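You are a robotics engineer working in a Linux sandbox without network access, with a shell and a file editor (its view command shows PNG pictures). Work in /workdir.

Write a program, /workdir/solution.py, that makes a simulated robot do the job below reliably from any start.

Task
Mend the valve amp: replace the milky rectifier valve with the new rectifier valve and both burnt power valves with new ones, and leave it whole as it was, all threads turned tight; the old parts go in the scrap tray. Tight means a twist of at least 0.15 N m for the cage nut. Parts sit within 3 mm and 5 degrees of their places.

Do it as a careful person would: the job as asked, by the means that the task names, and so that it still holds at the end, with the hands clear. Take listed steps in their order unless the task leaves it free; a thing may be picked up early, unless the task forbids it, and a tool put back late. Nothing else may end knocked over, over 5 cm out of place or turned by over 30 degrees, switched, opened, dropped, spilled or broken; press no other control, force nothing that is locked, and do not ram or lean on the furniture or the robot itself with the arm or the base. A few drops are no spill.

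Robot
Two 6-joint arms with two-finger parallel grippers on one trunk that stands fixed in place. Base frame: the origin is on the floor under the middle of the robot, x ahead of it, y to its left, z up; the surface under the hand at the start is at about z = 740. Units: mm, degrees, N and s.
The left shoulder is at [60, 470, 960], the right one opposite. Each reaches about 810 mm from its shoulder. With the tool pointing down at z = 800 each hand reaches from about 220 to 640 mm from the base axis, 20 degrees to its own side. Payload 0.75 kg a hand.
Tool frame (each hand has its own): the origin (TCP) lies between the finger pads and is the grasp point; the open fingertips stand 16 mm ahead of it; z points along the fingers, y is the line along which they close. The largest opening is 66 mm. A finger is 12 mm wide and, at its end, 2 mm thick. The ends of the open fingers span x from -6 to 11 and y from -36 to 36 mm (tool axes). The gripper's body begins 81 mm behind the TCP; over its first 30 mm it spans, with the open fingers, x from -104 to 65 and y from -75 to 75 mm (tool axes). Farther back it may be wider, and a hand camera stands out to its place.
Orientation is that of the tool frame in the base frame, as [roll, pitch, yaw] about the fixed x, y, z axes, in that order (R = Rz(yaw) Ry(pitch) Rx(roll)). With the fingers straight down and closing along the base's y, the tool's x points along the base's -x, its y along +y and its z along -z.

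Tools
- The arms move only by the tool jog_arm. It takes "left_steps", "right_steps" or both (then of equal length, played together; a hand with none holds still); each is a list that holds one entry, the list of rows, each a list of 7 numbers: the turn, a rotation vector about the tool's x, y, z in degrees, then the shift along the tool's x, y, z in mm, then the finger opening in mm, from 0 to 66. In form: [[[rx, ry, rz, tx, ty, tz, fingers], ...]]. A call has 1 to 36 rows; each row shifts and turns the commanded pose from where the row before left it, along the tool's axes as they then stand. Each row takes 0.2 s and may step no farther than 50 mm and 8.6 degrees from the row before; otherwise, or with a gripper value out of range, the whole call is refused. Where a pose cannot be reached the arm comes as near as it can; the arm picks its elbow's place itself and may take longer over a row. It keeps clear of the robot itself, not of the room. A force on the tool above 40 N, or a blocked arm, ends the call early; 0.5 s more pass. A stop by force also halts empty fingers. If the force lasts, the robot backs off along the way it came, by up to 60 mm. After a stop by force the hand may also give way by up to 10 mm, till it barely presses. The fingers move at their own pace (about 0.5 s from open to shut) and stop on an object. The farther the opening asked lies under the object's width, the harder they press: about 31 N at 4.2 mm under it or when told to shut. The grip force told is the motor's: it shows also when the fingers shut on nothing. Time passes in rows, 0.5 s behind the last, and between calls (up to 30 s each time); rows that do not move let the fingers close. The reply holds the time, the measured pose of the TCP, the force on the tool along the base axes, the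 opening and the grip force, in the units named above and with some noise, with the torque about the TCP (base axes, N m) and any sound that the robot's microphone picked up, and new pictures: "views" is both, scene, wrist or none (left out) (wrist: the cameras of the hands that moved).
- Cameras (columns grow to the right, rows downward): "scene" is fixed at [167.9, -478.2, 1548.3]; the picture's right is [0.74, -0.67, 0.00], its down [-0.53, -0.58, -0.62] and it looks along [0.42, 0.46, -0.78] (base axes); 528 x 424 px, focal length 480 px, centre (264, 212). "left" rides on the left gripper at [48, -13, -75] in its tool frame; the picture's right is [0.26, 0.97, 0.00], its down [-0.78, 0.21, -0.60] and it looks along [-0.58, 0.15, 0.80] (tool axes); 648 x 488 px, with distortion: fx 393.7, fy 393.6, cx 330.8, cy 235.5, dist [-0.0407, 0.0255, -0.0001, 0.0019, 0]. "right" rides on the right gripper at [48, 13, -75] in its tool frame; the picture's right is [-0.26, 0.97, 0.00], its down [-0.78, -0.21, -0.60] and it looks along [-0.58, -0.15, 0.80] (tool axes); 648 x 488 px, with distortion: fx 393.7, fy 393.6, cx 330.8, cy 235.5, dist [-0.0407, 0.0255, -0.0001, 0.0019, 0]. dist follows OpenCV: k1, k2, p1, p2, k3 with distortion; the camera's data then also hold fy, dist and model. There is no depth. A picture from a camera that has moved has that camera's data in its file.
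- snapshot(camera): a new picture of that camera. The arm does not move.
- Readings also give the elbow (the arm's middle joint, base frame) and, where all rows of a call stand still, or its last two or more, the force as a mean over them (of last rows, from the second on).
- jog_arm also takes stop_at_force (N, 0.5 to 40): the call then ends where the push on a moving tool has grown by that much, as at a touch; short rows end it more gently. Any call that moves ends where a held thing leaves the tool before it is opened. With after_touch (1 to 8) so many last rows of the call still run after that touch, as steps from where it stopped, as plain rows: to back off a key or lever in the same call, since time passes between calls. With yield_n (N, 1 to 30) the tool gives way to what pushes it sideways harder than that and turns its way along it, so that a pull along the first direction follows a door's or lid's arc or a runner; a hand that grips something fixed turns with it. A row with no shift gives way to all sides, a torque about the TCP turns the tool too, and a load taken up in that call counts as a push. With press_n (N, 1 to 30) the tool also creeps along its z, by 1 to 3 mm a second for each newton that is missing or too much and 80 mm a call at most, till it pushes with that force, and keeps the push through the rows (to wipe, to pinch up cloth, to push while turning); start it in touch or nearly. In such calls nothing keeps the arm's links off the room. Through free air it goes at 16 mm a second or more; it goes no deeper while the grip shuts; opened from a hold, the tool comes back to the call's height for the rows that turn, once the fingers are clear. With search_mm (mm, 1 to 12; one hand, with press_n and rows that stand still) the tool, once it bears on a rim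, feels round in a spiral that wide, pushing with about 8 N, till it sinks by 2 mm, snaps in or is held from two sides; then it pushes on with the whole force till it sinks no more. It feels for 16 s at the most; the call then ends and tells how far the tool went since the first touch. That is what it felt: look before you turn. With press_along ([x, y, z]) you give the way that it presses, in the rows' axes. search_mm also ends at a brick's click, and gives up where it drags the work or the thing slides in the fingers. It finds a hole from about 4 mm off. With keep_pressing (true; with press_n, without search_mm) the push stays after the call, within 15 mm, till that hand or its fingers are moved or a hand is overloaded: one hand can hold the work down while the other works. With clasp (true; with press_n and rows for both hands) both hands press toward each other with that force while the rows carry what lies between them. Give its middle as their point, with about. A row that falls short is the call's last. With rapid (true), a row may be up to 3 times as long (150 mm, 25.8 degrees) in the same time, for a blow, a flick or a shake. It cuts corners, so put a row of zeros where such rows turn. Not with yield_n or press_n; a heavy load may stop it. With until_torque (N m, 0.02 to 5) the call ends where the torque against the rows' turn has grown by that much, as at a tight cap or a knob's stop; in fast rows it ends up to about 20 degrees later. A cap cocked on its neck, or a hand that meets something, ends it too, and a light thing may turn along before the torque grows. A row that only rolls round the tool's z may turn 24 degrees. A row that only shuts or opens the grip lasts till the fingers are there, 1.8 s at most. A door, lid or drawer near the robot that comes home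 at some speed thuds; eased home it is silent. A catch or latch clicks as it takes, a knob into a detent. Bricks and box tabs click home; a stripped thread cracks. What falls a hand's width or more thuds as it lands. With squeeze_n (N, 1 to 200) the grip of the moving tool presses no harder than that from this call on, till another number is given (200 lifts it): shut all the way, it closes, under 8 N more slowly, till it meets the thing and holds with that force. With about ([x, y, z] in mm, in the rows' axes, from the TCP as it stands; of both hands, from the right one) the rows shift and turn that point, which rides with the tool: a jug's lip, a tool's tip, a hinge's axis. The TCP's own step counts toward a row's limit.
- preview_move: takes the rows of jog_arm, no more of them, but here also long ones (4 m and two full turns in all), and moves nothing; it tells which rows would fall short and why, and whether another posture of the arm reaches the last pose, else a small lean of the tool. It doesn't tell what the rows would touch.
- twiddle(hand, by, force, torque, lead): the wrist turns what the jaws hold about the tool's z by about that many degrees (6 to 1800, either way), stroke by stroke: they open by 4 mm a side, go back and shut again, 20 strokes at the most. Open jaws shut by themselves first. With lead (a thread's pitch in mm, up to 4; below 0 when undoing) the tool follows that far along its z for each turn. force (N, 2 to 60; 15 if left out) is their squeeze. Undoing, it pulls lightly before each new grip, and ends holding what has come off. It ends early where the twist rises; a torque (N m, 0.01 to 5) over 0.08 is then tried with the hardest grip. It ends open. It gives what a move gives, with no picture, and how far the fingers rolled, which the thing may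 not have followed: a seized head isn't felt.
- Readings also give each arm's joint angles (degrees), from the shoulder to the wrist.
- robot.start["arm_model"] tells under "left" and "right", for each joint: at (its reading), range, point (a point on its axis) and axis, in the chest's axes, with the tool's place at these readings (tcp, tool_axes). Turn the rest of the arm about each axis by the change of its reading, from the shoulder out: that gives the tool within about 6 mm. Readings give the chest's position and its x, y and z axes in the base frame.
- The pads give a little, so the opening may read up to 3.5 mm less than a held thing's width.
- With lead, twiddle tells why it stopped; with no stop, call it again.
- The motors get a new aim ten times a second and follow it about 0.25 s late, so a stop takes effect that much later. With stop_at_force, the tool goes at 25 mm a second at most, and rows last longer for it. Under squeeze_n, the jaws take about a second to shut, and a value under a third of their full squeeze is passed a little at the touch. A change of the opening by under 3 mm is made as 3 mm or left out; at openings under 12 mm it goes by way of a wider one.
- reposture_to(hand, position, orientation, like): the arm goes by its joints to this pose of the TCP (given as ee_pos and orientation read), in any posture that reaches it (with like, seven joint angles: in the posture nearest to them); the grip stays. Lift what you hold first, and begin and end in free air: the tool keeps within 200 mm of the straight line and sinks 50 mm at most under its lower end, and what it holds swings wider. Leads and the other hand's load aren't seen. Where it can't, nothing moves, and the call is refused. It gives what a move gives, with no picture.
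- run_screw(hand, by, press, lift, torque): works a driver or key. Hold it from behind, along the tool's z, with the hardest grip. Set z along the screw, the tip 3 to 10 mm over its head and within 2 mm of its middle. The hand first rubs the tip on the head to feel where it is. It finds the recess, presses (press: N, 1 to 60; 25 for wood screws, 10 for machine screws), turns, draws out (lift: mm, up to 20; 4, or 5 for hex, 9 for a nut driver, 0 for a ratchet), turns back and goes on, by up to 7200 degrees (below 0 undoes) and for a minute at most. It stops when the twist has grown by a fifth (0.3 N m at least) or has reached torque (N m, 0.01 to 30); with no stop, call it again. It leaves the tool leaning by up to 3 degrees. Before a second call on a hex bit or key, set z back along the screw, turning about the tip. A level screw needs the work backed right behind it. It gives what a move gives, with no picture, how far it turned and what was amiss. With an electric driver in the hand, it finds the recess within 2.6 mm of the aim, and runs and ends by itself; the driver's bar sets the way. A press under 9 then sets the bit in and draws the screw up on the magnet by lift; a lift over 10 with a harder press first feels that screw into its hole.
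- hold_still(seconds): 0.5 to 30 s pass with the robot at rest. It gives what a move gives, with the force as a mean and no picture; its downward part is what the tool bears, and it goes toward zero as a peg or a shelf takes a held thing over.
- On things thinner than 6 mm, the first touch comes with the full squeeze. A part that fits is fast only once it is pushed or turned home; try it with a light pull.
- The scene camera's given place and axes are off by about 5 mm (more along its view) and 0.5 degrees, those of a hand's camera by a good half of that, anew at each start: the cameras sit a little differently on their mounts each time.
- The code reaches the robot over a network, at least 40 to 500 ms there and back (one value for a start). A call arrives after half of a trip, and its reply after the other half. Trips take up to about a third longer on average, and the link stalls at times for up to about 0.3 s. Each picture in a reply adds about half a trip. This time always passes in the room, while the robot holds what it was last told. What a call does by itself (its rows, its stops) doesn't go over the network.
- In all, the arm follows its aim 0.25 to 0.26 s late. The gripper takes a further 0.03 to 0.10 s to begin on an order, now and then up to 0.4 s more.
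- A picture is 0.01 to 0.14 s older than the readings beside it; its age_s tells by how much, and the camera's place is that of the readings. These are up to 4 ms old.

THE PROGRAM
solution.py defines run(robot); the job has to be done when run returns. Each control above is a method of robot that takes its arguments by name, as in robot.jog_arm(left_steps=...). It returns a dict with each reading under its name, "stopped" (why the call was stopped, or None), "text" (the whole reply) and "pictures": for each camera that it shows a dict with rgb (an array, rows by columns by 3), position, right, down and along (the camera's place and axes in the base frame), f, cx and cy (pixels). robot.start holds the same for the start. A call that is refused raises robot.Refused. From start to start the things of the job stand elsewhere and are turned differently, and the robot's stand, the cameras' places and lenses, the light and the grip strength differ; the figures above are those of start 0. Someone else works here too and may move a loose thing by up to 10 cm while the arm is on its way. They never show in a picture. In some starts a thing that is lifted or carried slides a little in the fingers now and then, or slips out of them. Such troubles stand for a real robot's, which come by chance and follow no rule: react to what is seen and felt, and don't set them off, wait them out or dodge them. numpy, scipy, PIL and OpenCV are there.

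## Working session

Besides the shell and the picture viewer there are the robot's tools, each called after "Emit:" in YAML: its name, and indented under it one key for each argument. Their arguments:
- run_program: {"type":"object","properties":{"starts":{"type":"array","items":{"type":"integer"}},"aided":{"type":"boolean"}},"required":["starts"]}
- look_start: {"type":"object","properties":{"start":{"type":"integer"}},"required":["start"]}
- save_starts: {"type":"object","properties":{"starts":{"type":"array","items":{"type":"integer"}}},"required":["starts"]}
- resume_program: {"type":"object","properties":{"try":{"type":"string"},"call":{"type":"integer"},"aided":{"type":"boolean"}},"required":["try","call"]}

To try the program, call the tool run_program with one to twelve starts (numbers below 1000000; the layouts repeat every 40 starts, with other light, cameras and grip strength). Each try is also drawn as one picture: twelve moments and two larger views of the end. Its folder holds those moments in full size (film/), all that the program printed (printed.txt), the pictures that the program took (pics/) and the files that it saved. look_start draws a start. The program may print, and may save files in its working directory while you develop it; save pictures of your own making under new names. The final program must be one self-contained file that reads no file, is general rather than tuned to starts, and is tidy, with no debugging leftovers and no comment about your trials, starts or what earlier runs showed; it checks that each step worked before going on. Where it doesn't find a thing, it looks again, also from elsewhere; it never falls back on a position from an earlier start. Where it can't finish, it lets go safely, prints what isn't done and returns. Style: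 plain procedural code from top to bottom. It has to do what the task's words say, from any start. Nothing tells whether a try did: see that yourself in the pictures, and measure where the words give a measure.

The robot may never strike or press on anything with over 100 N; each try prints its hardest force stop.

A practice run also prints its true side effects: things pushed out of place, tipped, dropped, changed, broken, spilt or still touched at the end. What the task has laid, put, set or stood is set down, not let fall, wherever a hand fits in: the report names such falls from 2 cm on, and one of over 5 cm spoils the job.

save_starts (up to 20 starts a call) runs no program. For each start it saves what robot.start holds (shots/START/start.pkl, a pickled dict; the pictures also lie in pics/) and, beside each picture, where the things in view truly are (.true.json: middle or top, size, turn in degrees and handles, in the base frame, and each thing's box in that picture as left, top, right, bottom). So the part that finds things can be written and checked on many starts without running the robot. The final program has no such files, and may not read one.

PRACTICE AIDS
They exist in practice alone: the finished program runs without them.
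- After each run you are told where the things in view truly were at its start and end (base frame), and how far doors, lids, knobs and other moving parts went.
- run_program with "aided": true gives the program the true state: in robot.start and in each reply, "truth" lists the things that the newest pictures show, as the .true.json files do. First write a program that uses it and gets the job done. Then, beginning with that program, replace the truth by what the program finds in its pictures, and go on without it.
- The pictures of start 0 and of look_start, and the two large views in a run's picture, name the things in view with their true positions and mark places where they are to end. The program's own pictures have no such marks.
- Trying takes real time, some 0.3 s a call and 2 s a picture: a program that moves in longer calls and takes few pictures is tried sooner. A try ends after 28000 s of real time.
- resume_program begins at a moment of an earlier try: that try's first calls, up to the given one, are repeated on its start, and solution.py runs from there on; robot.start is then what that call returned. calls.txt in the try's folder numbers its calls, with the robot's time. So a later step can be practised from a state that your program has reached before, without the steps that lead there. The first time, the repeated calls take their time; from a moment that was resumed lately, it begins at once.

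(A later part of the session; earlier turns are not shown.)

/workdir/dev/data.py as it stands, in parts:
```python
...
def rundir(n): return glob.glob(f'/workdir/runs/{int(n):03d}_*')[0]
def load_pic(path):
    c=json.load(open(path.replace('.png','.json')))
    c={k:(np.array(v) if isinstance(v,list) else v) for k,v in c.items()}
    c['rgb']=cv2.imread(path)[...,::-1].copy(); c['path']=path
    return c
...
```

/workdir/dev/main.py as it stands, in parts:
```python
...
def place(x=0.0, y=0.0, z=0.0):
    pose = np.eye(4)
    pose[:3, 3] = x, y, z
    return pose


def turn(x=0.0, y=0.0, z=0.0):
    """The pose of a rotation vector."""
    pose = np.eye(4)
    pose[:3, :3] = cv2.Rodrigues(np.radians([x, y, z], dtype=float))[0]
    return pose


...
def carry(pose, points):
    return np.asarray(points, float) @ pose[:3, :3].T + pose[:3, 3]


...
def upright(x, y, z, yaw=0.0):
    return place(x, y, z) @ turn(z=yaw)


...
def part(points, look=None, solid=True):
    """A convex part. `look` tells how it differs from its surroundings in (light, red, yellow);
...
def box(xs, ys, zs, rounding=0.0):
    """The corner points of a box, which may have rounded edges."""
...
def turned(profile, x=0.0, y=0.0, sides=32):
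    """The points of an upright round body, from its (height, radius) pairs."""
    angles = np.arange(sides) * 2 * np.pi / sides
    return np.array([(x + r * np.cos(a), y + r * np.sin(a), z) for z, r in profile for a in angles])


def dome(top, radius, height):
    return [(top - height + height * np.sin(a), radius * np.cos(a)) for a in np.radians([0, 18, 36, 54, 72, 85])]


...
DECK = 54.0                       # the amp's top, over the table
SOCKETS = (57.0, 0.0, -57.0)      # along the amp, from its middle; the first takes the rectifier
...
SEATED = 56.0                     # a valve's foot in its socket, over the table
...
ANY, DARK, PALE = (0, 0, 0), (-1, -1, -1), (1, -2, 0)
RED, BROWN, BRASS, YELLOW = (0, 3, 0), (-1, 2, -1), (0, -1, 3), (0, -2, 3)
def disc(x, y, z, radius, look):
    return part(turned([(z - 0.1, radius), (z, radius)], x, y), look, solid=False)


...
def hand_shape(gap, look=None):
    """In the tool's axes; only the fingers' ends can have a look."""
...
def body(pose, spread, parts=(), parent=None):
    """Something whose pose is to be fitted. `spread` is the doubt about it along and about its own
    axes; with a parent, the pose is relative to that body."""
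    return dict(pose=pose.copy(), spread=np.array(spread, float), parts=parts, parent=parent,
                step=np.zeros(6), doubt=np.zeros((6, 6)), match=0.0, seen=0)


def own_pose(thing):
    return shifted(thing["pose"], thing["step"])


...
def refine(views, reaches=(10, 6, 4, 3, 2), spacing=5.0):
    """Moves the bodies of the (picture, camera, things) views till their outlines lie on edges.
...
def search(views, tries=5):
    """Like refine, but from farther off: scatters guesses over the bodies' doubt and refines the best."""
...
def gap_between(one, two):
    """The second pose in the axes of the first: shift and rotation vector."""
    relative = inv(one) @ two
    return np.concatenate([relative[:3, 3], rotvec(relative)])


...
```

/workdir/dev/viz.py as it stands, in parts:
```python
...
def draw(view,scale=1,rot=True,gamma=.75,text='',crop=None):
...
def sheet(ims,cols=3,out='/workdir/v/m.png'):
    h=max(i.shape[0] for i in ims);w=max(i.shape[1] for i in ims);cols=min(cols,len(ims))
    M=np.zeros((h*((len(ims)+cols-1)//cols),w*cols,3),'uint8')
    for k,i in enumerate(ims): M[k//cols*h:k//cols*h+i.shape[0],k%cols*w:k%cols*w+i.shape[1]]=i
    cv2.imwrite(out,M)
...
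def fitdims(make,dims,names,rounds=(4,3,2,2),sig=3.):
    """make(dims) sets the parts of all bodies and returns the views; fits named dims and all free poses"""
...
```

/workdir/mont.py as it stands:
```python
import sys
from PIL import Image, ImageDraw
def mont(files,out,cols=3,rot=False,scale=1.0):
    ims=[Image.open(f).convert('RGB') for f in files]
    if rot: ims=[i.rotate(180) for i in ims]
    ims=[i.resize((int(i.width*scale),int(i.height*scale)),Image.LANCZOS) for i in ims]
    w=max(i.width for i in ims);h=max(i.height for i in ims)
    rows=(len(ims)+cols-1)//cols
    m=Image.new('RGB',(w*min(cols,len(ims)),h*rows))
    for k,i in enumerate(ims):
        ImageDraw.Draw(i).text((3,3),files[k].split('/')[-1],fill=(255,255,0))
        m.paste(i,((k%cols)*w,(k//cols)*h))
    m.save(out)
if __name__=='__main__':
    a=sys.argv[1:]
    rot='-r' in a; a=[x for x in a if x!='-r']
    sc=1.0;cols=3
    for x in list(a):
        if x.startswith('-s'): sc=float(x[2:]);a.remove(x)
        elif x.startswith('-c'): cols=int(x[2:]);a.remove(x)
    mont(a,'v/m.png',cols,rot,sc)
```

```bash
cd /workdir; grep -v truth runs/019_start0/trace.txt | cut -c1-170 | sed 's/T \[[^]]*\]//' | awk 'NR<=84'; python3 mont.py -c3 $(ls runs/019_start0/fit_*.jpg | head -12)
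```

```text
[120 356s] jog_arm l 11  [499.9 260.  954.9] F [ 3.8 -1.5 -1.2]  gap 30.4 31.1  
[121 364s] jog_arm l 34  [496.7 240.1 881. ] F [ 0.9 -0.4  0.8]  gap 30.4 30.4  
[122 367s] jog_arm l 9  [485.2 235.6 783.6] F [-2.2  1.3  1.1]  gap 30.4 30.8  
[123 368s] jog_arm l 3  [485.4 237.8 781.9] F [-2.4  1.5  1.3]  gap 30.4 31.1  
[124 370s] jog_arm l 6  [485.1 238.9 766.6] F [-2.2  1.7  2. ]  gap 30.4 30.7  
[125 372s] jog_arm l 4  [485.4 238.6 765.4] F [-0.3  0.2  3.6]  gap 30.4 31.7  
[125 372s] True [ 0.3  0.8  1.3 -0.   0.3  0.1]
[126 374s] jog_arm l 4  [485.2 238.9 765.2] F [-1.1  1.1 -0.1]  gap 39.2 0.2  
[127 376s] jog_arm l 7  [492.3 240.4 829.1] F [-0.1 -0.3 -2. ]  gap 39.2 0.1  
[128 378s] jog_arm l 4  [493.  241.1 829.4] F [ 0.3 -0.9 -0.3]  gap 66.1 0.1  
[129 380s] jog_arm l 5  [498.2 241.9 904.2] F [ 0.5 -0.1 -1.9]  gap 66.1 0.0  
[130 380s] LOOK run FAILED amp 0.51/39 l[ 1.5 -1.4 -1.   0.2 -0.1  0.2] 1.2s
[131 386s] jog_arm l 23  [439.2 196.7 918. ] F [-3.8  3.2 -0.4]  gap 66.1 0.1  
[132 386s] LOOK run FAILED amp 0.37/131 l[ 0.5  0.   0.   0.1  0.  -0. ] 1.2s
[133 390s] jog_arm l 8  [ 452.9  -14.  1014.1] F [-3.4  3.5 -0.2]  gap 66.1 0.1  
[134 390s] LOOK run ok amp 0.81/148 l[ 1.2  1.4  0.8 -0.3 -0.   0.1] 1.5s
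[135 393s] jog_arm l 6  [458.1 -25.2 914.4] F [ 0.2 -0.9  1.2]  gap 66.1 0.1  
[136 393s] LOOK run ok amp 0.68/224 l[ 1.6  0.4  1.4  0.3 -0.1 -0.1] 1.4s
[137 395s] jog_arm l 4  [458.  -24.6 912.9] F [ 1.2 -1.2 -0.7]  gap 50.0 0.0  
[138 398s] jog_arm l 10  [484.9 -62.4 863.1] F [-3.6  5.2  1. ]  gap 50.0 0.0  
[139 400s] jog_arm l 4  [484.2 -62.6 863.3] F [-1.6  1.9 -0.1]  gap 26.9 31.0  
[139 400s] 26.9
[140 403s] jog_arm l 7  [486.  -64.2 867.8] F [-4.1  3.8 -2.6]  gap 26.9 31.0  {'heard': 'pop'}
[141 405s] jog_arm l 7  [485.9 -64.6 870. ] F [-1.6  1.8 -3.8]  gap 26.9 30.7  
[142 407s] jog_arm l 7  [487.3 -67.  880.5] F [-0.1  0.3 -2.8]  gap 26.9 30.7  
[142 407s] True [-14.8  -1.4  -9.7   0.4  -1.5  -0. ]
[143 409s] jog_arm l 6  [487.6 -61.7 906.2] F [-0.1  0.  -2.7]  gap 26.9 31.3  
[145 409s] LOOK run ok amp 0.72/351 l[-0.9  1.9  0.2  0.1  0.3  0. ] r[2.6 1.4 4.2 0.  0.3 0. ] old1 0.62/190 d[-0.4  0.8  0.   1.   1.3  0. ] 3.9s
[146 415s] jog_arm l 12  [503.1 224.6 899.8] F [ 3.7 -1.7 -1.6]  gap 26.9 31.2  
[147 420s] jog_arm l 20  [505.1 206.7 885.6] F [-2.5  1.9  0.6]  gap 26.9 31.6  
[148 422s] jog_arm l 9  [495.8 203.  784.9] F [-1.4  1.3  1.4]  gap 26.9 30.7  
[149 424s] jog_arm l 3  [494.8 204.3 784. ] F [ 1.6 -0.9 -1. ]  gap 26.9 30.8  
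[150 426s] jog_arm l 7  [493.1 203.9 768.3] F [-2.5  1.2  1.8]  gap 26.9 31.1  
[151 428s] jog_arm l 4  [494.2 204.3 767.1] F [-1.6  0.8  2.9]  gap 26.9 30.7  
[151 428s] True [ 0.6  1.3  1.1 -0.3  0.2  0.1]
[152 430s] jog_arm l 4  [494.9 203.6 767.5] F [ 0.9 -0.9 -1.2]  gap 35.7 0.1  
[153 432s] jog_arm l 7  [499.7 206.3 831. ] F [ 0.1  0.2 -1.9]  gap 35.7 0.3  
[154 434s] jog_arm l 4  [501.6 206.4 832. ] F [ 0.  -0.2  0.1]  gap 65.8 0.1  
[155 436s] jog_arm l 5  [503.7 210.  905.3] F [ 0.3  0.3 -2.1]  gap 65.8 0.1  
[156 436s] LOOK run ok amp 0.76/66 l[-3.9 -2.9 -1.4 -0.  -0.7  0.4] 1.1s
[157 443s] jog_arm l 27  [440.6 199.4 920.7] F [-3.5  2.8 -0.6]  gap 65.8 0.1  
[158 443s] LOOK run ok amp 0.67/134 l[ 2.   0.4  0.1  0.   0.4 -0.2] 1.0s
[159 446s] jog_arm l 9  [455.4 -48.2 994.4] F [-4.6 18.2 -6.5]  gap 64.4 0.1  
[160 446s] LOOK run ok amp 0.86/97 l[ 1.1  0.7 -1.  -0.2 -0.5  0.1] 1.0s
[161 449s] jog_arm l 5  [452.3 -80.6 933.6] F [ 2.4 10.   8.6]  gap 64.4 0.0  
[162 449s] LOOK run ok amp 0.79/118 l[ 2.4  0.1 -0.1  0.3 -0.1  0.2] 1.0s
[163 452s] jog_arm l 4  [449.6 -82.5 933. ] F [1.5 6.7 1.5]  gap 49.7 0.1  
[164 454s] jog_arm l 12  [ 470.8 -101.4  924.2] F [-8.8 31.8 18.1]  gap 49.7 0.0  {'left hand out of reach, approached as far as the arm can': 'row 6
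[165 456s] jog_arm l 9  [ 469.  -100.6  922.6] F [-7.5 28.  15.6]  gap 49.7 0.1  {'left hand out of reach, approached as far as the arm can': 'row 4
[166 458s] jog_arm l 9  [ 471.5 -103.2  923.2] F [-9.7 29.6 16.6]  gap 49.7 0.1  {'left hand out of reach, approached as far as the arm can': 'row 5
[167 460s] jog_arm l 9  [ 470.5 -102.4  922.7] F [-8.7 28.  16.4]  gap 49.7 0.1  {'left hand out of reach, approached as far as the arm can': 'row 5
[168 462s] jog_arm l 9  [ 468.9 -100.3  919.2] F [-6.1 25.1 19.3]  gap 49.7 0.1  {'left hand out of reach, approached as far as the arm can': 'row 4
[169 463s] jog_arm l 9  [ 467.7 -100.4  916.4] F [-2.7 17.  20.5]  gap 49.7 0.0  {'left hand out of reach, approached as far as the arm can': 'row 1 
[170 464s] jog_arm l 8  [ 467.5 -100.1  916.2] F [-1.9 17.1 18.8]  gap 49.7 0.0  {'left hand out of reach, approached as far as the arm can': 'row 1 
[171 465s] jog_arm l 8  [ 467.3 -100.   915.8] F [-2.  17.  18.1]  gap 49.7 0.1  {'left hand out of reach, approached as far as the arm can': 'row 1
[172 466s] jog_arm l 4  [ 467.1 -100.   915.4] F [-2.7 16.6 19. ]  gap 49.7 0.1  {'left hand out of reach, approached as far as the arm can': 'row 1
[172 466s] 49.7
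[173 468s] jog_arm l 7  [ 469.6 -100.8  919.9] F [-3.7 20.6  8.2]  gap 0.0 22.0  
[174 471s] jog_arm l 7  [ 469.8 -100.5  920.2] F [-2.5 19.4  6.1]  gap 0.0 22.1  
[175 473s] jog_arm l 7  [470.2 -99.8 921.1] F [-1.9 19.3  4.3]  gap 0.0 21.8  
[176 475s] jog_arm l 7  [ 470.7 -100.2  922.8] F [-1.7 18.4  3.3]  gap 0.0 21.7  
[177 478s] jog_arm l 7  [ 472.  -100.2  925. ] F [-2.4 20.6  0. ]  gap 0.0 21.9  
[178 480s] jog_arm l 7  [ 472.4 -100.5  926.4] F [-0.2 16.6  2. ]  gap 0.0 21.9  
[179 482s] jog_arm l 7  [ 472.8 -100.5  927.1] F [-0.1 15.8  2. ]  gap 0.0 22.3  
[180 484s] jog_arm l 7  [ 473.1 -100.6  927.6] F [ 0.1 16.1  2.1]  gap 0.0 22.2  
[181 487s] jog_arm l 7  [ 473.3 -100.7  928.4] F [ 0.1 15.5  2.2]  gap 0.0 22.1  
[182 489s] jog_arm l 7  [ 473.4 -100.7  928.9] F [ 0.2 16.1  2.2]  gap 0.0 22.1  
[183 491s] jog_arm l 7  [ 473.6 -100.6  929.4] F [ 0.7 16.   1.7]  gap 0.0 22.3  
[184 494s] jog_arm l 7  [ 473.7 -100.6  929.8] F [ 0.2 15.7  2.1]  gap 0.0 22.1  
[184 494s] True [-38.2   7.1 -57.6   0.3  -4.8   0.8]
[185 495s] jog_arm l 7  [472.3 -99.4 925.9] F [ 0.3 15.7 18.3]  gap 0.0 22.9  {'left hand out of reach, approached as far as the arm can': 'row 2 (r
[187 495s] LOOK run FAILED amp 0.60/444 l[ 2.1  0.9 -0.5 -0.   0.  -0.1] r[ 16.7 -20.1   8.4   1.3   2.5   1.4] old2 0.09/148 d[-0.  0.  0.  0.  0.  0.] 2.4s
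[188 500s] jog_arm l 12  [559.7 111.3 925.6] F [ 4.6 -1.7 -2.1]  gap 0.0 21.7  
[189 506s] jog_arm l 27  [522.  105.5 886.9] F [ 3.4 -2.6 -2.2]  gap 0.0 22.4  
[190 510s] jog_arm l 12  [506.4 130.9 779.5] F [-1.1 -1.4 26.9]  gap 0.0 22.3  
[191 512s] jog_arm l 6  [501.9 153.4 781.3] F [ 2.6 -5.1  8.7]  gap 0.0 22.4  
[192 514s] jog_arm l 4  [501.5 160.5 781. ] F [ 2.6 -5.2  9. ]  gap 0.0 21.8  
[193 515s] jog_arm l 3  [501.3 163.4 780.8] F [ 3.3 -4.8  9.1]  gap 0.0 22.3  
[194 517s] jog_arm l 3  [500.8 165.3 780.7] F [ 2.  -5.1 10. ]  gap 0.0 21.5  
[195 518s] jog_arm l 3  [500.7 165.7 780.7] F [ 2.4 -4.5 10.1]  gap 0.0 21.7  
[196 520s] jog_arm l 3  [500.5 166.1 780.6] F [ 2.9 -5.5 10.3]  gap 0.0 22.3  
[197 522s] jog_arm l 7  [499.9 163.7 753. ] F [-1.6 -1.6  6.2]  gap 0.3 1.6 stopped in row 5 (left hand): the force on the tool passed its limit at 4
[198 523s] jog_arm l 5  [512.  144.1 769.4] F [-2.5  2.8  1.5]  gap 0.0 0.0  {'stops so far': '1, the hardest at 40 N'}
[199 526s] jog_arm l 9  [507.4 139.6 756.3] F [-0.3 -4.4  0.9]  gap 0.0 0.2  {'stops so far': '1, the hardest at 40 N'}
```

View /workdir/v/m.png

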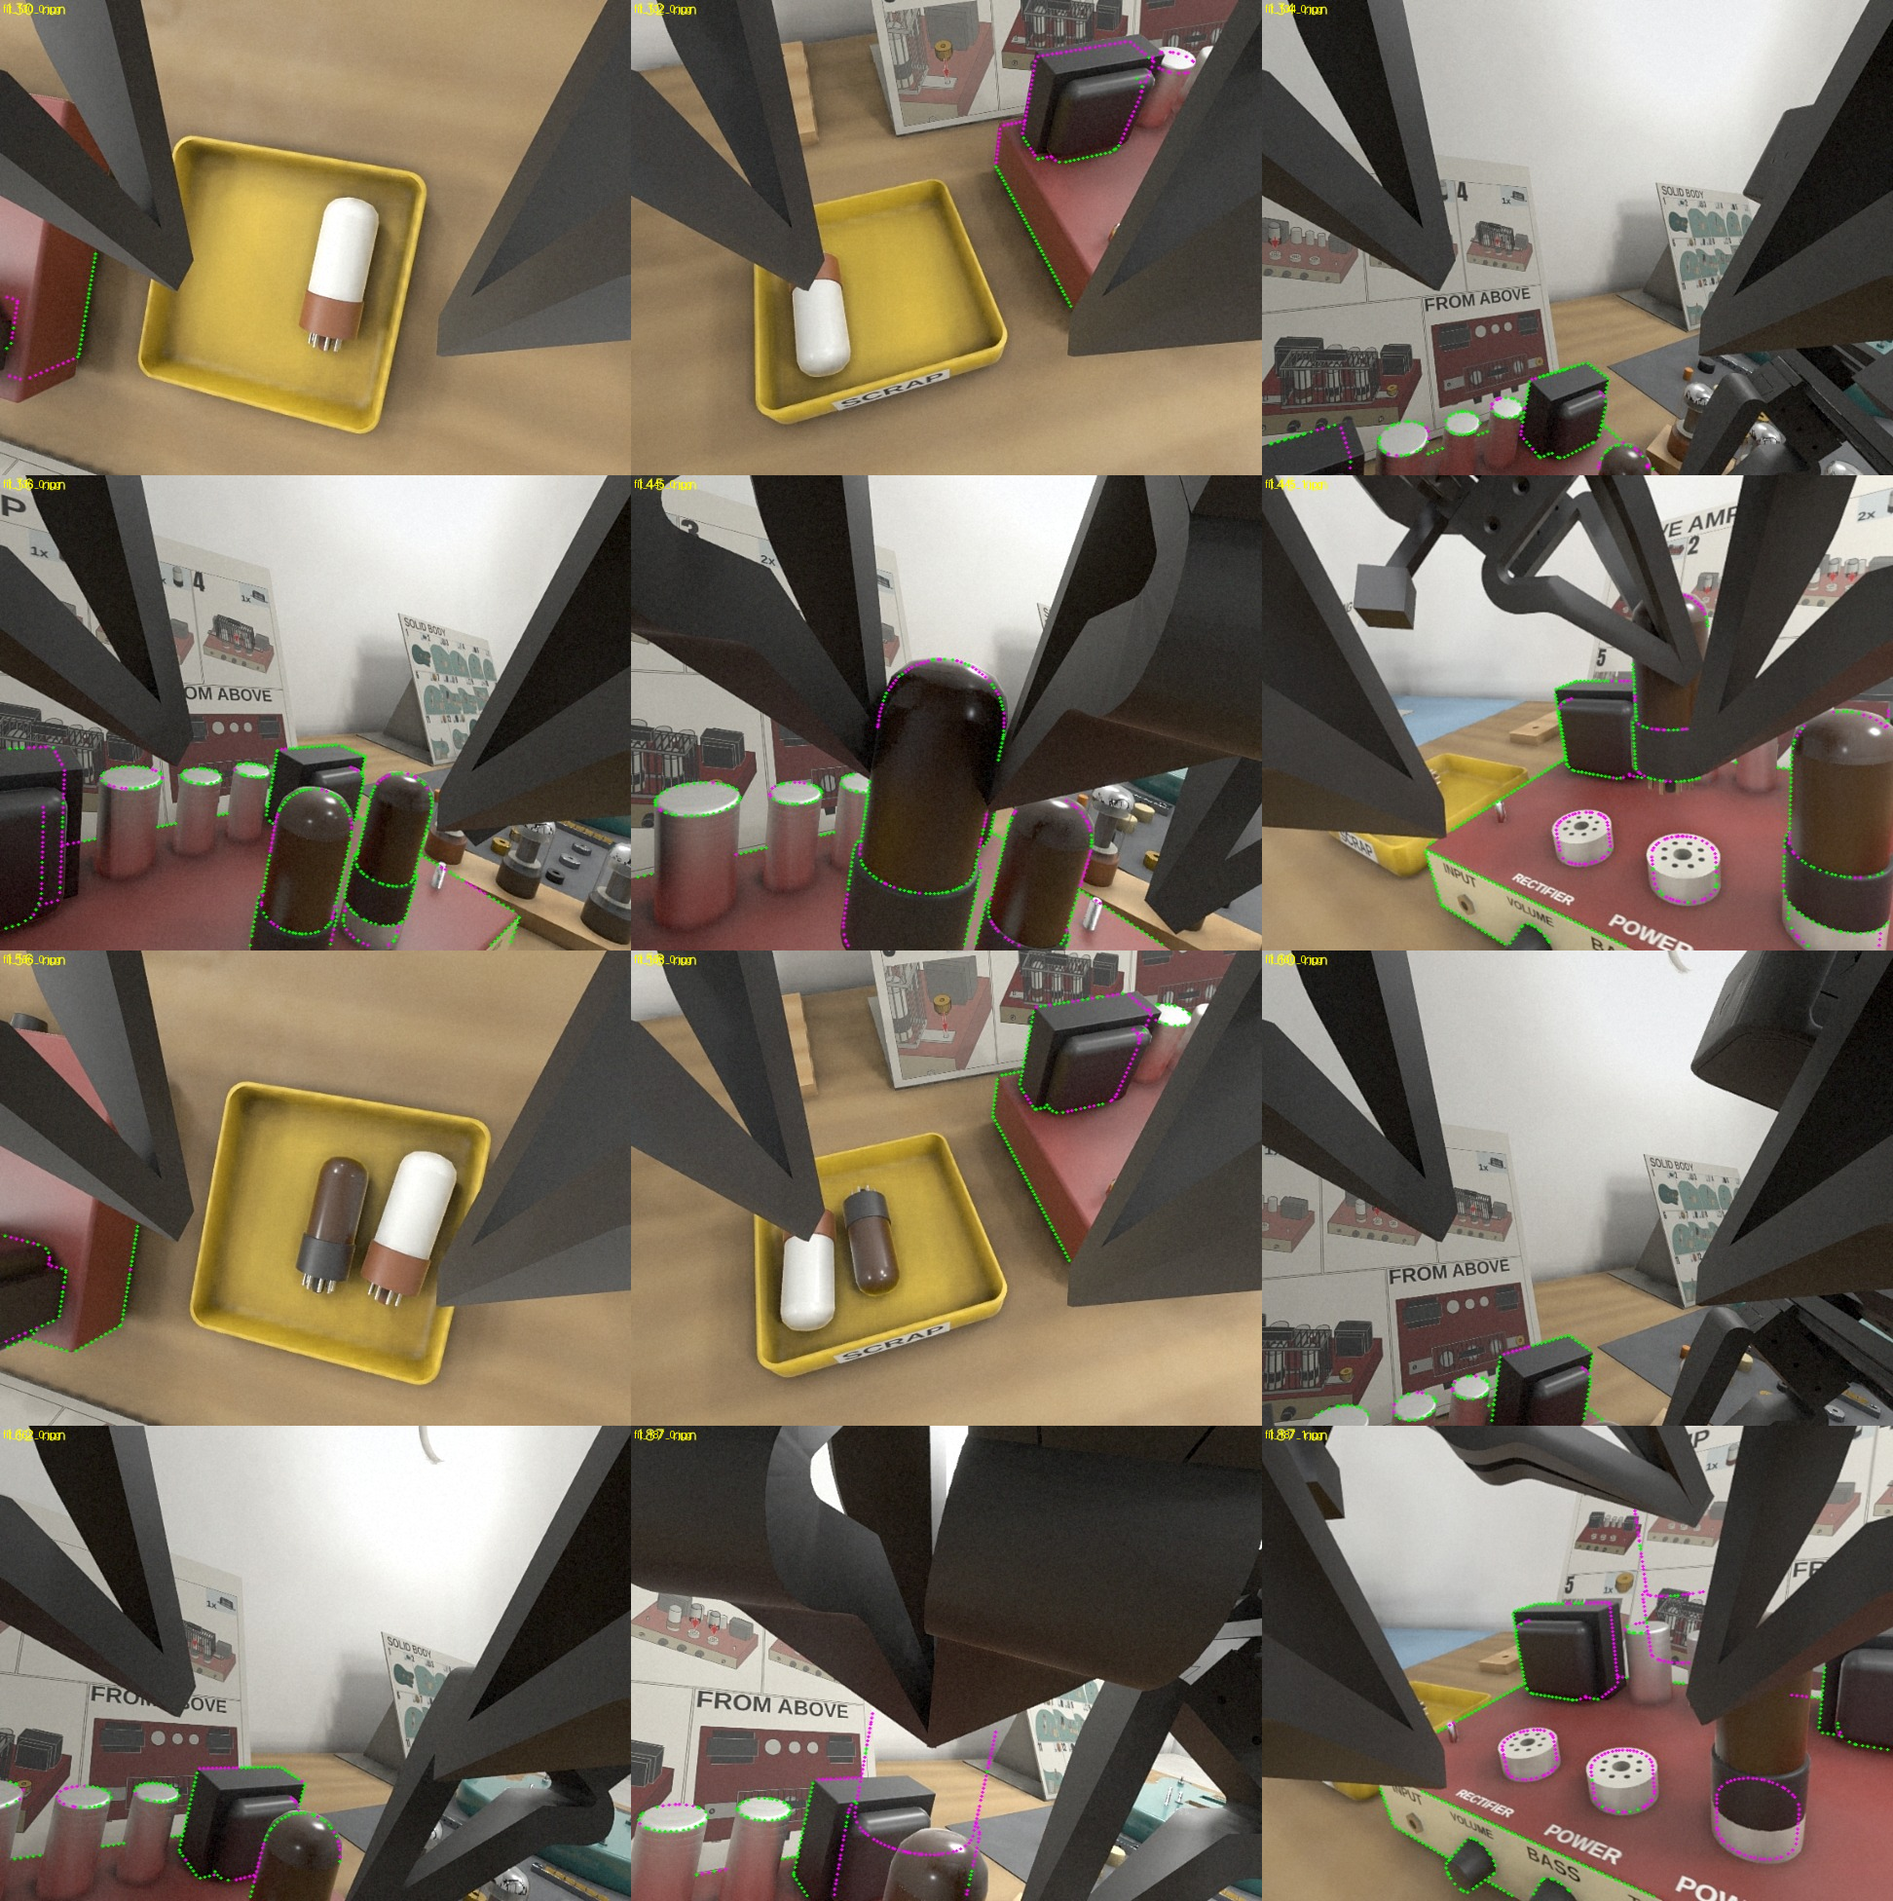

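```bash
cd /workdir
python3 mont.py -c3 $(ls runs/019_start0/fit_*.jpg | tail -8 | sed -n '1,2p;5,8p'); grep LOOK runs/019_start0/trace.txt | tail -8
```

```text
[211 553s] LOOK run ok amp 0.70/461 l[ 1.   0.8 -0.7  0.2 -0.   0.1] 1.3s
[213 556s] LOOK run ok amp 0.67/520 l[ 0.2  0.1  0.2  0.   0.2 -0.1] 1.3s
[215 560s] LOOK run ok amp 0.69/334 l[ 0.7  0.8 -0.9 -0.2 -0.4 -0.1] 1.1s
[217 563s] LOOK run ok amp 0.72/435 r[-1.3  0.9 -0.8 -0.1 -0.1  0. ] 1.5s
[219 567s] LOOK run ok amp 0.79/216 r[-1.4 -3.2 -3.1  0.1 -0.6  0.1] 1.0s
[221 570s] LOOK run ok amp 0.57/235 r[-0.5 -1.8 -0.9  0.2 -0.   0.2] 1.1s
[223 574s] LOOK run ok amp 0.83/86 r[ 1.   1.1  0.2 -0.3  0.1 -0.2] 0.9s
[225 579s] LOOK run ok amp 0.60/232 r[-1.9 -0.8 -1.1  0.3 -0.  -0. ] 1.2s
```

View /workdir/v/m.png

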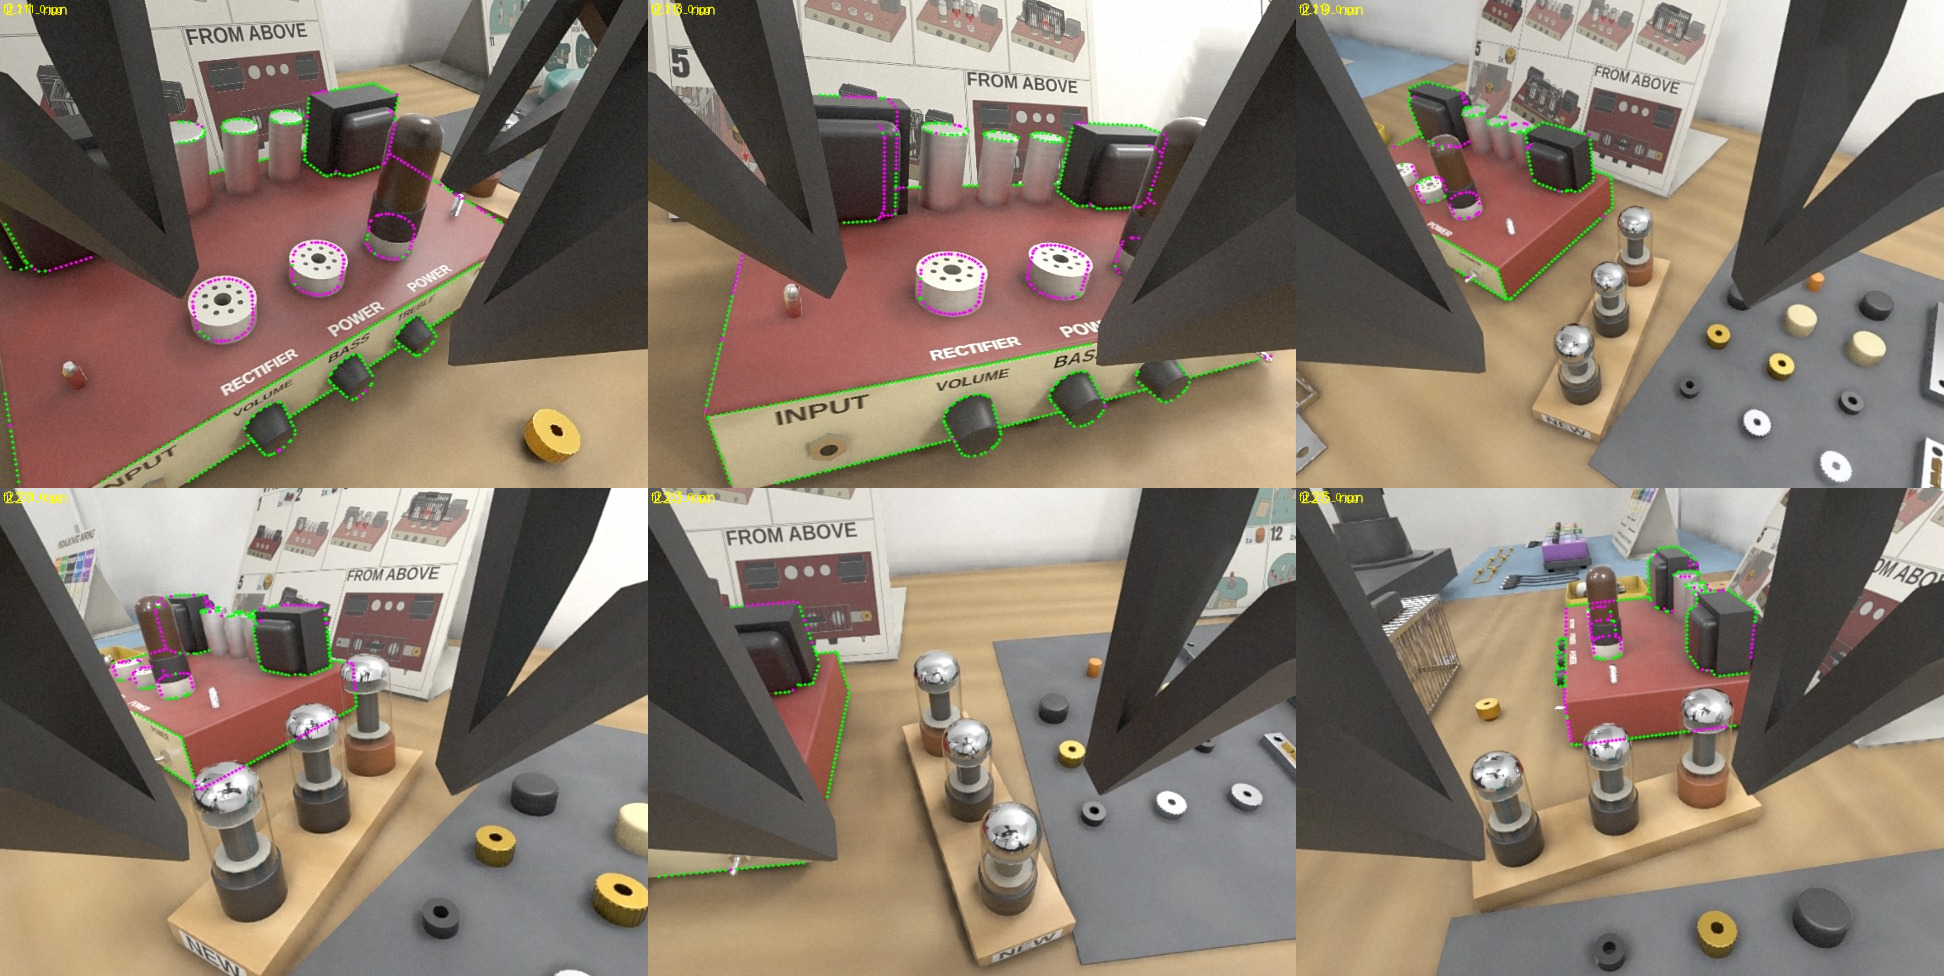

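```bash
cd /workdir; cat dev/data.py; ls runs/017_start0/pics | grep png | tr '\n' ' '; echo; ls runs/018_start0/pics | grep png | tr '\n' ' '; echo;  ls runs/019_start0/pics | grep png | tr '\n' ' '; cat runs/019_start0/pics/$(ls runs/019_start0/pics | grep json | tail -1) | head -c 900; python3 - <<'E'
import pickle
for r in (17,18,19):
    o=pickle.load(open(f'runs/0{r}_start0/obs.pkl','rb')); print([(x['call'],*x['arms']) for x in o])
E
```

```text
import numpy as np, pickle, glob, json, os, cv2
from kin import *
np.set_printoptions(precision=2,suppress=True,linewidth=200)
def rundir(n): return glob.glob(f'/workdir/runs/{int(n):03d}_*')[0]
def load_pic(path):
    c=json.load(open(path.replace('.png','.json')))
    c={k:(np.array(v) if isinstance(v,list) else v) for k,v in c.items()}
    c['rgb']=cv2.imread(path)[...,::-1].copy(); c['path']=path
    return c
def load_run(n):
    d=rundir(n); log=pickle.load(open(d+'/log.pkl','rb'))
    files={c:sorted(glob.glob(f'{d}/pics/*_{c}.png')) for c in ('left','right','scene')}
    for r in log:
        for c,p in r['pictures'].items():
            p['path']=files[c].pop(0)
    return log
def rgb(p): return cv2.imread(p['path'])[...,::-1].copy()
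def campose(c):
    R=np.column_stack([c['right'],c['down'],c['along']]); u,_,v=np.linalg.svd(R)
    return T(u@v,c['position'])
def proj(c,C,P):
    Q=(np.asarray(P,float).reshape(-1,3)-C[:3,3])@C[:3,:3]
    x=Q[:,0]/Q[:,2];y=Q[:,1]/Q[:,2]
    k1,k2,p1,p2,k3=c.get('dist',np.zeros(5)); r2=x*x+y*y; k=1+k1*r2+k2*r2*r2
    xd=x*k+2*p1*x*y+p2*(r2+2*x*x); yd=y*k+p1*(r2+2*y*y)+2*p2*x*y
    return np.stack([c['f']*xd+c['cx'],c.get('fy',c['f'])*yd+c['cy']],1)
def nudge(M,v,about=None):
    R=Rot.from_rotvec(np.radians(v[3:6])).as_matrix(); a=M[:3,3] if about is None else about
    return T(R@M[:3,:3],a+R@(M[:3,3]-a)+v[:3])
000_left.png 000_right.png 000_scene.png 002_left.png 005_left.png 008_left.png 010_right.png 013_left.png 015_right.png 018_right.png 095_right.png 103_right.png 106_right.png 113_left.png 114_right.png 122_right.png 
127_right.png 130_left.png 132_left.png 134_left.png 139_left.png 140_right.png 147_left.png 148_right.png 151_right.png 
153_right.png 165_left.png 168_left.png 170_left.png 172_left.png 181_left.png 182_right.png 194_left.png 196_left.png 198_left.png 200_left.png 226_left.png 227_right.png 249_left.png 251_left.png 253_left.png 255_left.png 257_left.png 260_right.png 262_right.png 264_right.png 266_right.png 268_right.png {"position": [480.6, -496.7, 945.9], "right": [-0.9857, 0.136, 0.0991], "down": [0.1534, 0.4833, 0.8619], "along": [0.0694, 0.8648, -0.4973], "f": 393.7, "cx": 330.8, "cy": 235.5, "fy": 393.6, "dist": [-0.0407, 0.0255, -0.0001, 0.0019, 0], "model": "radial", "age_s": 0.028}[(10, 'left'), (12, 'right'), (14, 'right'), (69, 'right'), (76, 'right'), (79, 'right'), (86, 'left', 'right'), (93, 'right')]
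[(97, 'right'), (99, 'left'), (101, 'left'), (103, 'left'), (109, 'left', 'right'), (116, 'left', 'right'), (119, 'right')]
[(130, 'left'), (132, 'left'), (134, 'left'), (136, 'left'), (145, 'left', 'right'), (156, 'left'), (158, 'left'), (160, 'left'), (162, 'left'), (187, 'left', 'right'), (207, 'left'), (209, 'left'), (211, 'left'), (213, 'left'), (215, 'left'), (217, 'right'), (219, 'right'), (221, 'right'), (223, 'right'), (225, 'right')]
```

```bash
cd /workdir; cat >> dev/data.py <<'E'
def load_obs(n):
    d=rundir(n); obs=pickle.load(open(d+'/obs.pkl','rb'))
    files={c:sorted(glob.glob(f'{d}/pics/*_{c}.png')) for c in ('left','right')}
    for o in obs[::-1]:
        for c in o['arms']: o['arms'][c]['path']=files[c].pop()
    return {o['call']:o for o in obs}
E
cat > dev/ba1.py <<'E'
from main import *
import viz,data,pickle,os
from data import load_obs,load_pic
np.set_printoptions(precision=2,suppress=True,linewidth=200)
D=dict(xf=-44,xb=135.5,yl=150,yr=-150,zb=8.5,sr=15,sz=68,hole=4.5,sx=0,s0=57,s1=0,s2=-57,pinr=3,pinz=70,studr=3,studz=72,piny=124,study=-124,
 t1x0=87,t1x1=117,t1y0=66,t1y1=138,t1z=120,t2x0=87,t2x1=117,t2y0=-138,t2y1=-72,t2z=109.5,b1x=74,b1y0=74,b1y1=130,b1z=113,b1z0=54,b2x=74,b2y0=-130,b2y1=-80,b2z=102,br=8,
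 cx=104,c0y=32,c0z=105.3,c0r=14.8,c1y=-8,c1z=101.3,c1r=11.8,c2y=-44,k0=-40,k1=10,k2=60,kz=26.2,kr0=10.7,kr1=8.5,kl=58,
 Rh=90,Rg=16.3,Rb=17.5,Rd=14,Rt=32.5,Ph=82,Pg=14.5,Pb=16,Pd=13,Pt=32.5,b0=12,
 Rpr=7.4,Rp0=40,Rp1=58,Ppr=7.4,Pp0=40,Pp1=55,Rm=13,Pm=12,mz=37,Rc=16,Pc=14.5,hl=94,hw=28,hz=16,slot=64,foot=4,tw=75,tz=30,tr=12)
if os.path.exists('dims2.pkl'): D.update(pickle.load(open('dims2.pkl','rb')))
def amp_s(d):
    g=type('g',(),d)
    parts=[part(box((g.xf,g.xb),(g.yr,g.yl),(g.zb,DECK),2)),part(box((g.xf+1,g.xb),(g.yr,g.yl),(g.zb,DECK),2),RED,solid=False),
     part(box((g.xf+.2,g.xf+.3),(-148.6,148.6),(9.6,52.8)),(1,-2,1),solid=False),
     part(box((g.t1x0,g.t1x1),(g.t1y0,g.t1y1),(DECK,g.t1z),1),DARK),part(box((g.t2x0,g.t2x1),(g.t2y0,g.t2y1),(DECK,g.t2z),1),DARK),
     part(box((g.b1x,130),(g.b1y0,g.b1y1),(g.b1z0,g.b1z),g.br),DARK),part(box((g.b2x,130),(g.b2y0,g.b2y1),(g.b1z0,g.b2z),g.br),DARK)]
    for y,z,r in ((g.c0y,g.c0z,g.c0r),(g.c1y,g.c1z,g.c1r),(g.c2y,g.c1z,g.c1r)):
        parts+=[disc(g.cx,y,z,r,PALE),part(turned([(DECK,r),(z,r)],g.cx,y,12))]
    for y in (g.k0,g.k1,g.k2): parts.append(part(carry(place(0,y,g.kz)@turn(y=-90),turned([(44,g.kr0),(g.kl,g.kr1)])),(-1,0,-1)))
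    for y in (g.s0,g.s1,g.s2): parts+=[part(turned([(DECK,g.sr),(g.sz,g.sr)],g.sx,y),PALE),disc(g.sx,y,g.sz,g.hole,(-1,0,0))]
    parts+=[part(turned([(DECK,g.pinr),(g.pinz,g.pinr)],0,g.piny),(0,-2,0)),part(turned([(DECK,g.studr),(g.studz,g.studr)],0,g.study),(0,-2,0))]
    return parts
def valve_s(d,k,new):
    h,gl,b,dm,t=(d[k+x] for x in 'hgbdt')
    parts=[part(turned([(d['b0'],b),(t,b)]),BROWN if k=='R' else DARK)]
    if new: return parts+[part(turned(dome(h,d[k+'c'],dm)),ANY),part(turned([(d[k+'p0'],d[k+'pr']),(d[k+'p1'],d[k+'pr'])]),(-1,0,0)),part(turned([(d['mz']-.5,d[k+'m']),(d['mz'],d[k+'m'])]),(1,0,0))]
    return parts+[part(turned([(t,gl)]+dome(h,gl,dm)),PALE if k=='R' else DARK)]
def tray_s(d):
    w,r=d['tw'],d['tr']
    return [part(np.concatenate([turned([(0,r),(d['tz'],r)],i*(w-r),j*(w-r),16) for i in(-1,1) for j in(-1,1)]),YELLOW,solid=False)]
Z=np.zeros(6)
O={r:load_obs(r) for r in (18,19)}
A=O[18][97]['amp']
amp=body(A,Z); old=[body(place(0,y,SEATED),Z,parent=amp) for y in SOCKETS]
holder=body(A@upright(-17,-252,0,13),[5,5,0,0,0,3]); new=[body(np.eye(4),Z,parent=holder) for _ in range(3)]
tray=body(A@upright(36,280,0,0),[4,4,0,0,0,2])
cams={n:body(O[18][109]['arms'][n]['mount'],Z) for n in('left','right')}
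V=[]
def add(r,c,n,olds,extra=()):
    o=O[r][c]; a=o['arms'][n]; h=body(a['pose'],[5,5,5,1,1,1],hand_shape(a['gap']))
    other=o['hands']['left' if n=='right' else 'right']
    V.append((load_pic(a['path']),body(a['mount'],Z,parent=h),[amp,h,body(other[0],Z,hand_shape(other[1]))]+[old[i] for i in olds]+list(extra)))
for c,n in ((97,'right'),(99,'left'),(101,'left'),(103,'left'),(109,'left'),(109,'right')): add(18,c,n,(0,1,2))
add(18,116,'right',(1,2)); add(18,119,'right',(1,2))
for c in (132,134,136): add(19,c,'left',(1,2),[tray] if c==132 else [])
add(19,158,'left',(2,),[tray])
for c in (211,213,215): add(19,c,'left',(2,))
add(19,217,'right',(2,))
for c in (219,221,223,225): add(19,c,'right',(2,),[holder,*new])
for c in (130,156): add(19,c,'left',(),[tray])
def make(d):
    amp['parts']=amp_s(d); tray['parts']=tray_s(d)
    for v,k,y in zip(old,'RPP',('s0','s1','s2')): v['parts']=[part(s['points']+(d['sx'],d[y]-v['pose'][1,3],0),s['look']) for s in valve_s(d,k,False)]
    for v,k,x in zip(new,'RPP',(1,0,-1)): v['parts']=[part(s['points']+(x*d['slot'],0,d['foot']),s['look']) for s in valve_s(d,k,True)]
    holder['parts']=[part(box((-d['hl'],d['hl']),(-d['hw'],d['hw']),(0,d['hz'])),ANY)]
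    return V
make(D)
for v in V[-6:-2]+V[-2:]+V[:-6]:
    search([v])
    for t in (holder,tray):
        if any(t is x for x in v[2]): t['pose']=own_pose(t); t['step'][:]=0
fixed={'sx','s1','foot','study','piny','yl','yr','b0'}
names=[k for k in D if k not in fixed]
viz.fitdims(make,D,names,rounds=(4,3,3,2,2),sig=2.)
pickle.dump(D,open('dims2.pkl','wb'))
print(gap_between(A,own_pose(holder)),gap_between(A,own_pose(tray)))
for v in V: refine([v],(2,)); print(*[f"{t['match']:.2f}/{t['seen']}" for t in v[2] if t['seen']],end=' | ')
viz.sheet([viz.draw(V[i]) for i in (0,1,4,13,17,21)])
E
cd dev; time python3 ba1.py
```

```text
inl 0.8149744518505929 mad 0.15642275150495832
xf=-44.05(0.04), xb=135.29(0.19), zb=8.27(0.19), sr=15.95(0.03), sz=68.24(0.08), hole=3.97(0.09), s0=57.09(0.05), s2=-57.09(0.05), pinr=2.19(0.15), pinz=67.12(0.62), studr=2.82(0.08), studz=68.96(0.35), t1x0=86.35(0.22), t1x1=116.65(0.27), t1y0=64.32(0.12), t1y1=137.55(0.13), t1z=120.18(0.12), t2x0=87.06(0.19), t2x1=116.99(0.19), t2y0=-138.21(0.08), t2y1=-72.32(0.12), t2z=109.13(0.13), b1x=74.56(0.20), b1y0=72.93(0.28), b1y1=129.89(0.15), b1z=111.85(0.30), b1z0=55.25(0.15), b2x=74.62(0.20), b2y0=-130.21(0.10), b2y1=-80.78(0.15), b2z=100.62(0.42), br=5.82(0.26), cx=104.29(0.19), c0y=31.98(0.15), c0z=104.97(0.11), c0r=15.09(0.10), c1y=-8.21(0.18), c1z=101.05(0.11), c1r=12.14(0.10), c2y=-44.63(0.26), k0=-40.16(0.09), k1=9.98(0.10), k2=60.09(0.09), kz=26.14(0.09), kr0=10.61(0.06), kr1=8.47(0.09), kl=58.02(0.09), Rh=91.22(0.12), Rg=16.15(0.03), Rb=17.38(0.05), Rd=11.71(0.22), Rt=33.18(0.09), Ph=81.89(0.09), Pg=14.17(0.04), Pb=15.80(0.03), Pd=10.60(0.19), Pt=33.12(0.08), Rpr=7.23(0.12), Rp0=40.39(0.26), Rp1=56.88(0.58), Ppr=7.31(0.07), Pp0=40.42(0.19), Pp1=56.96(0.40), Rm=13.92(0.13), Pm=12.40(0.07), mz=40.05(0.15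), Rc=16.04(0.17), Pc=14.37(0.08), hl=93.85(0.18), hw=27.71(0.11), hz=16.41(0.22), slot=64.04(0.09), tw=75.11(0.28), tz=27.91(0.60), tr=11.73(0.28)
[ -14.75 -252.75    0.      0.      0.     13.31] [ 35.32 278.97   0.     0.     0.     0.51]
0.93/376 0.84/72 0.77/62 0.81/54 | 0.81/403 0.91/72 0.74/46 0.93/43 | 0.69/265 0.89/104 0.58/70 0.91/23 | 0.72/197 0.84/123 0.57/74 0.89/19 | 0.71/147 0.78/172 0.66/79 0.92/13 | 0.93/371 0.83/59 0.70/62 0.85/54 | 0.89/420 0.73/62 0.87/53 | 0.88/271 0.55/70 0.73/81 | 0.64/144 0.78/137 | 0.83/158 0.85/13 | 0.74/243 0.81/87 0.95/73 | 0.71/130 0.78/136 | 0.91/476 0.77/63 | 0.82/535 0.58/33 | 0.83/338 0.50/32 | 0.89/465 0.70/72 | 0.90/222 0.77/34 0.63/76 0.70/56 0.78/51 0.86/59 | 0.83/203 0.78/40 0.55/89 0.78/77 0.78/88 0.81/110 | 0.84/87 0.97/97 0.78/68 0.72/78 0.80/80 | 0.76/207 0.89/36 0.85/88 0.80/82 0.73/78 0.78/77 | 0.85/39 0.99/161 | 0.82/67 0.88/164 | 
real	0m32.558s
user	0m32.613s
sys	0m0.992s
```

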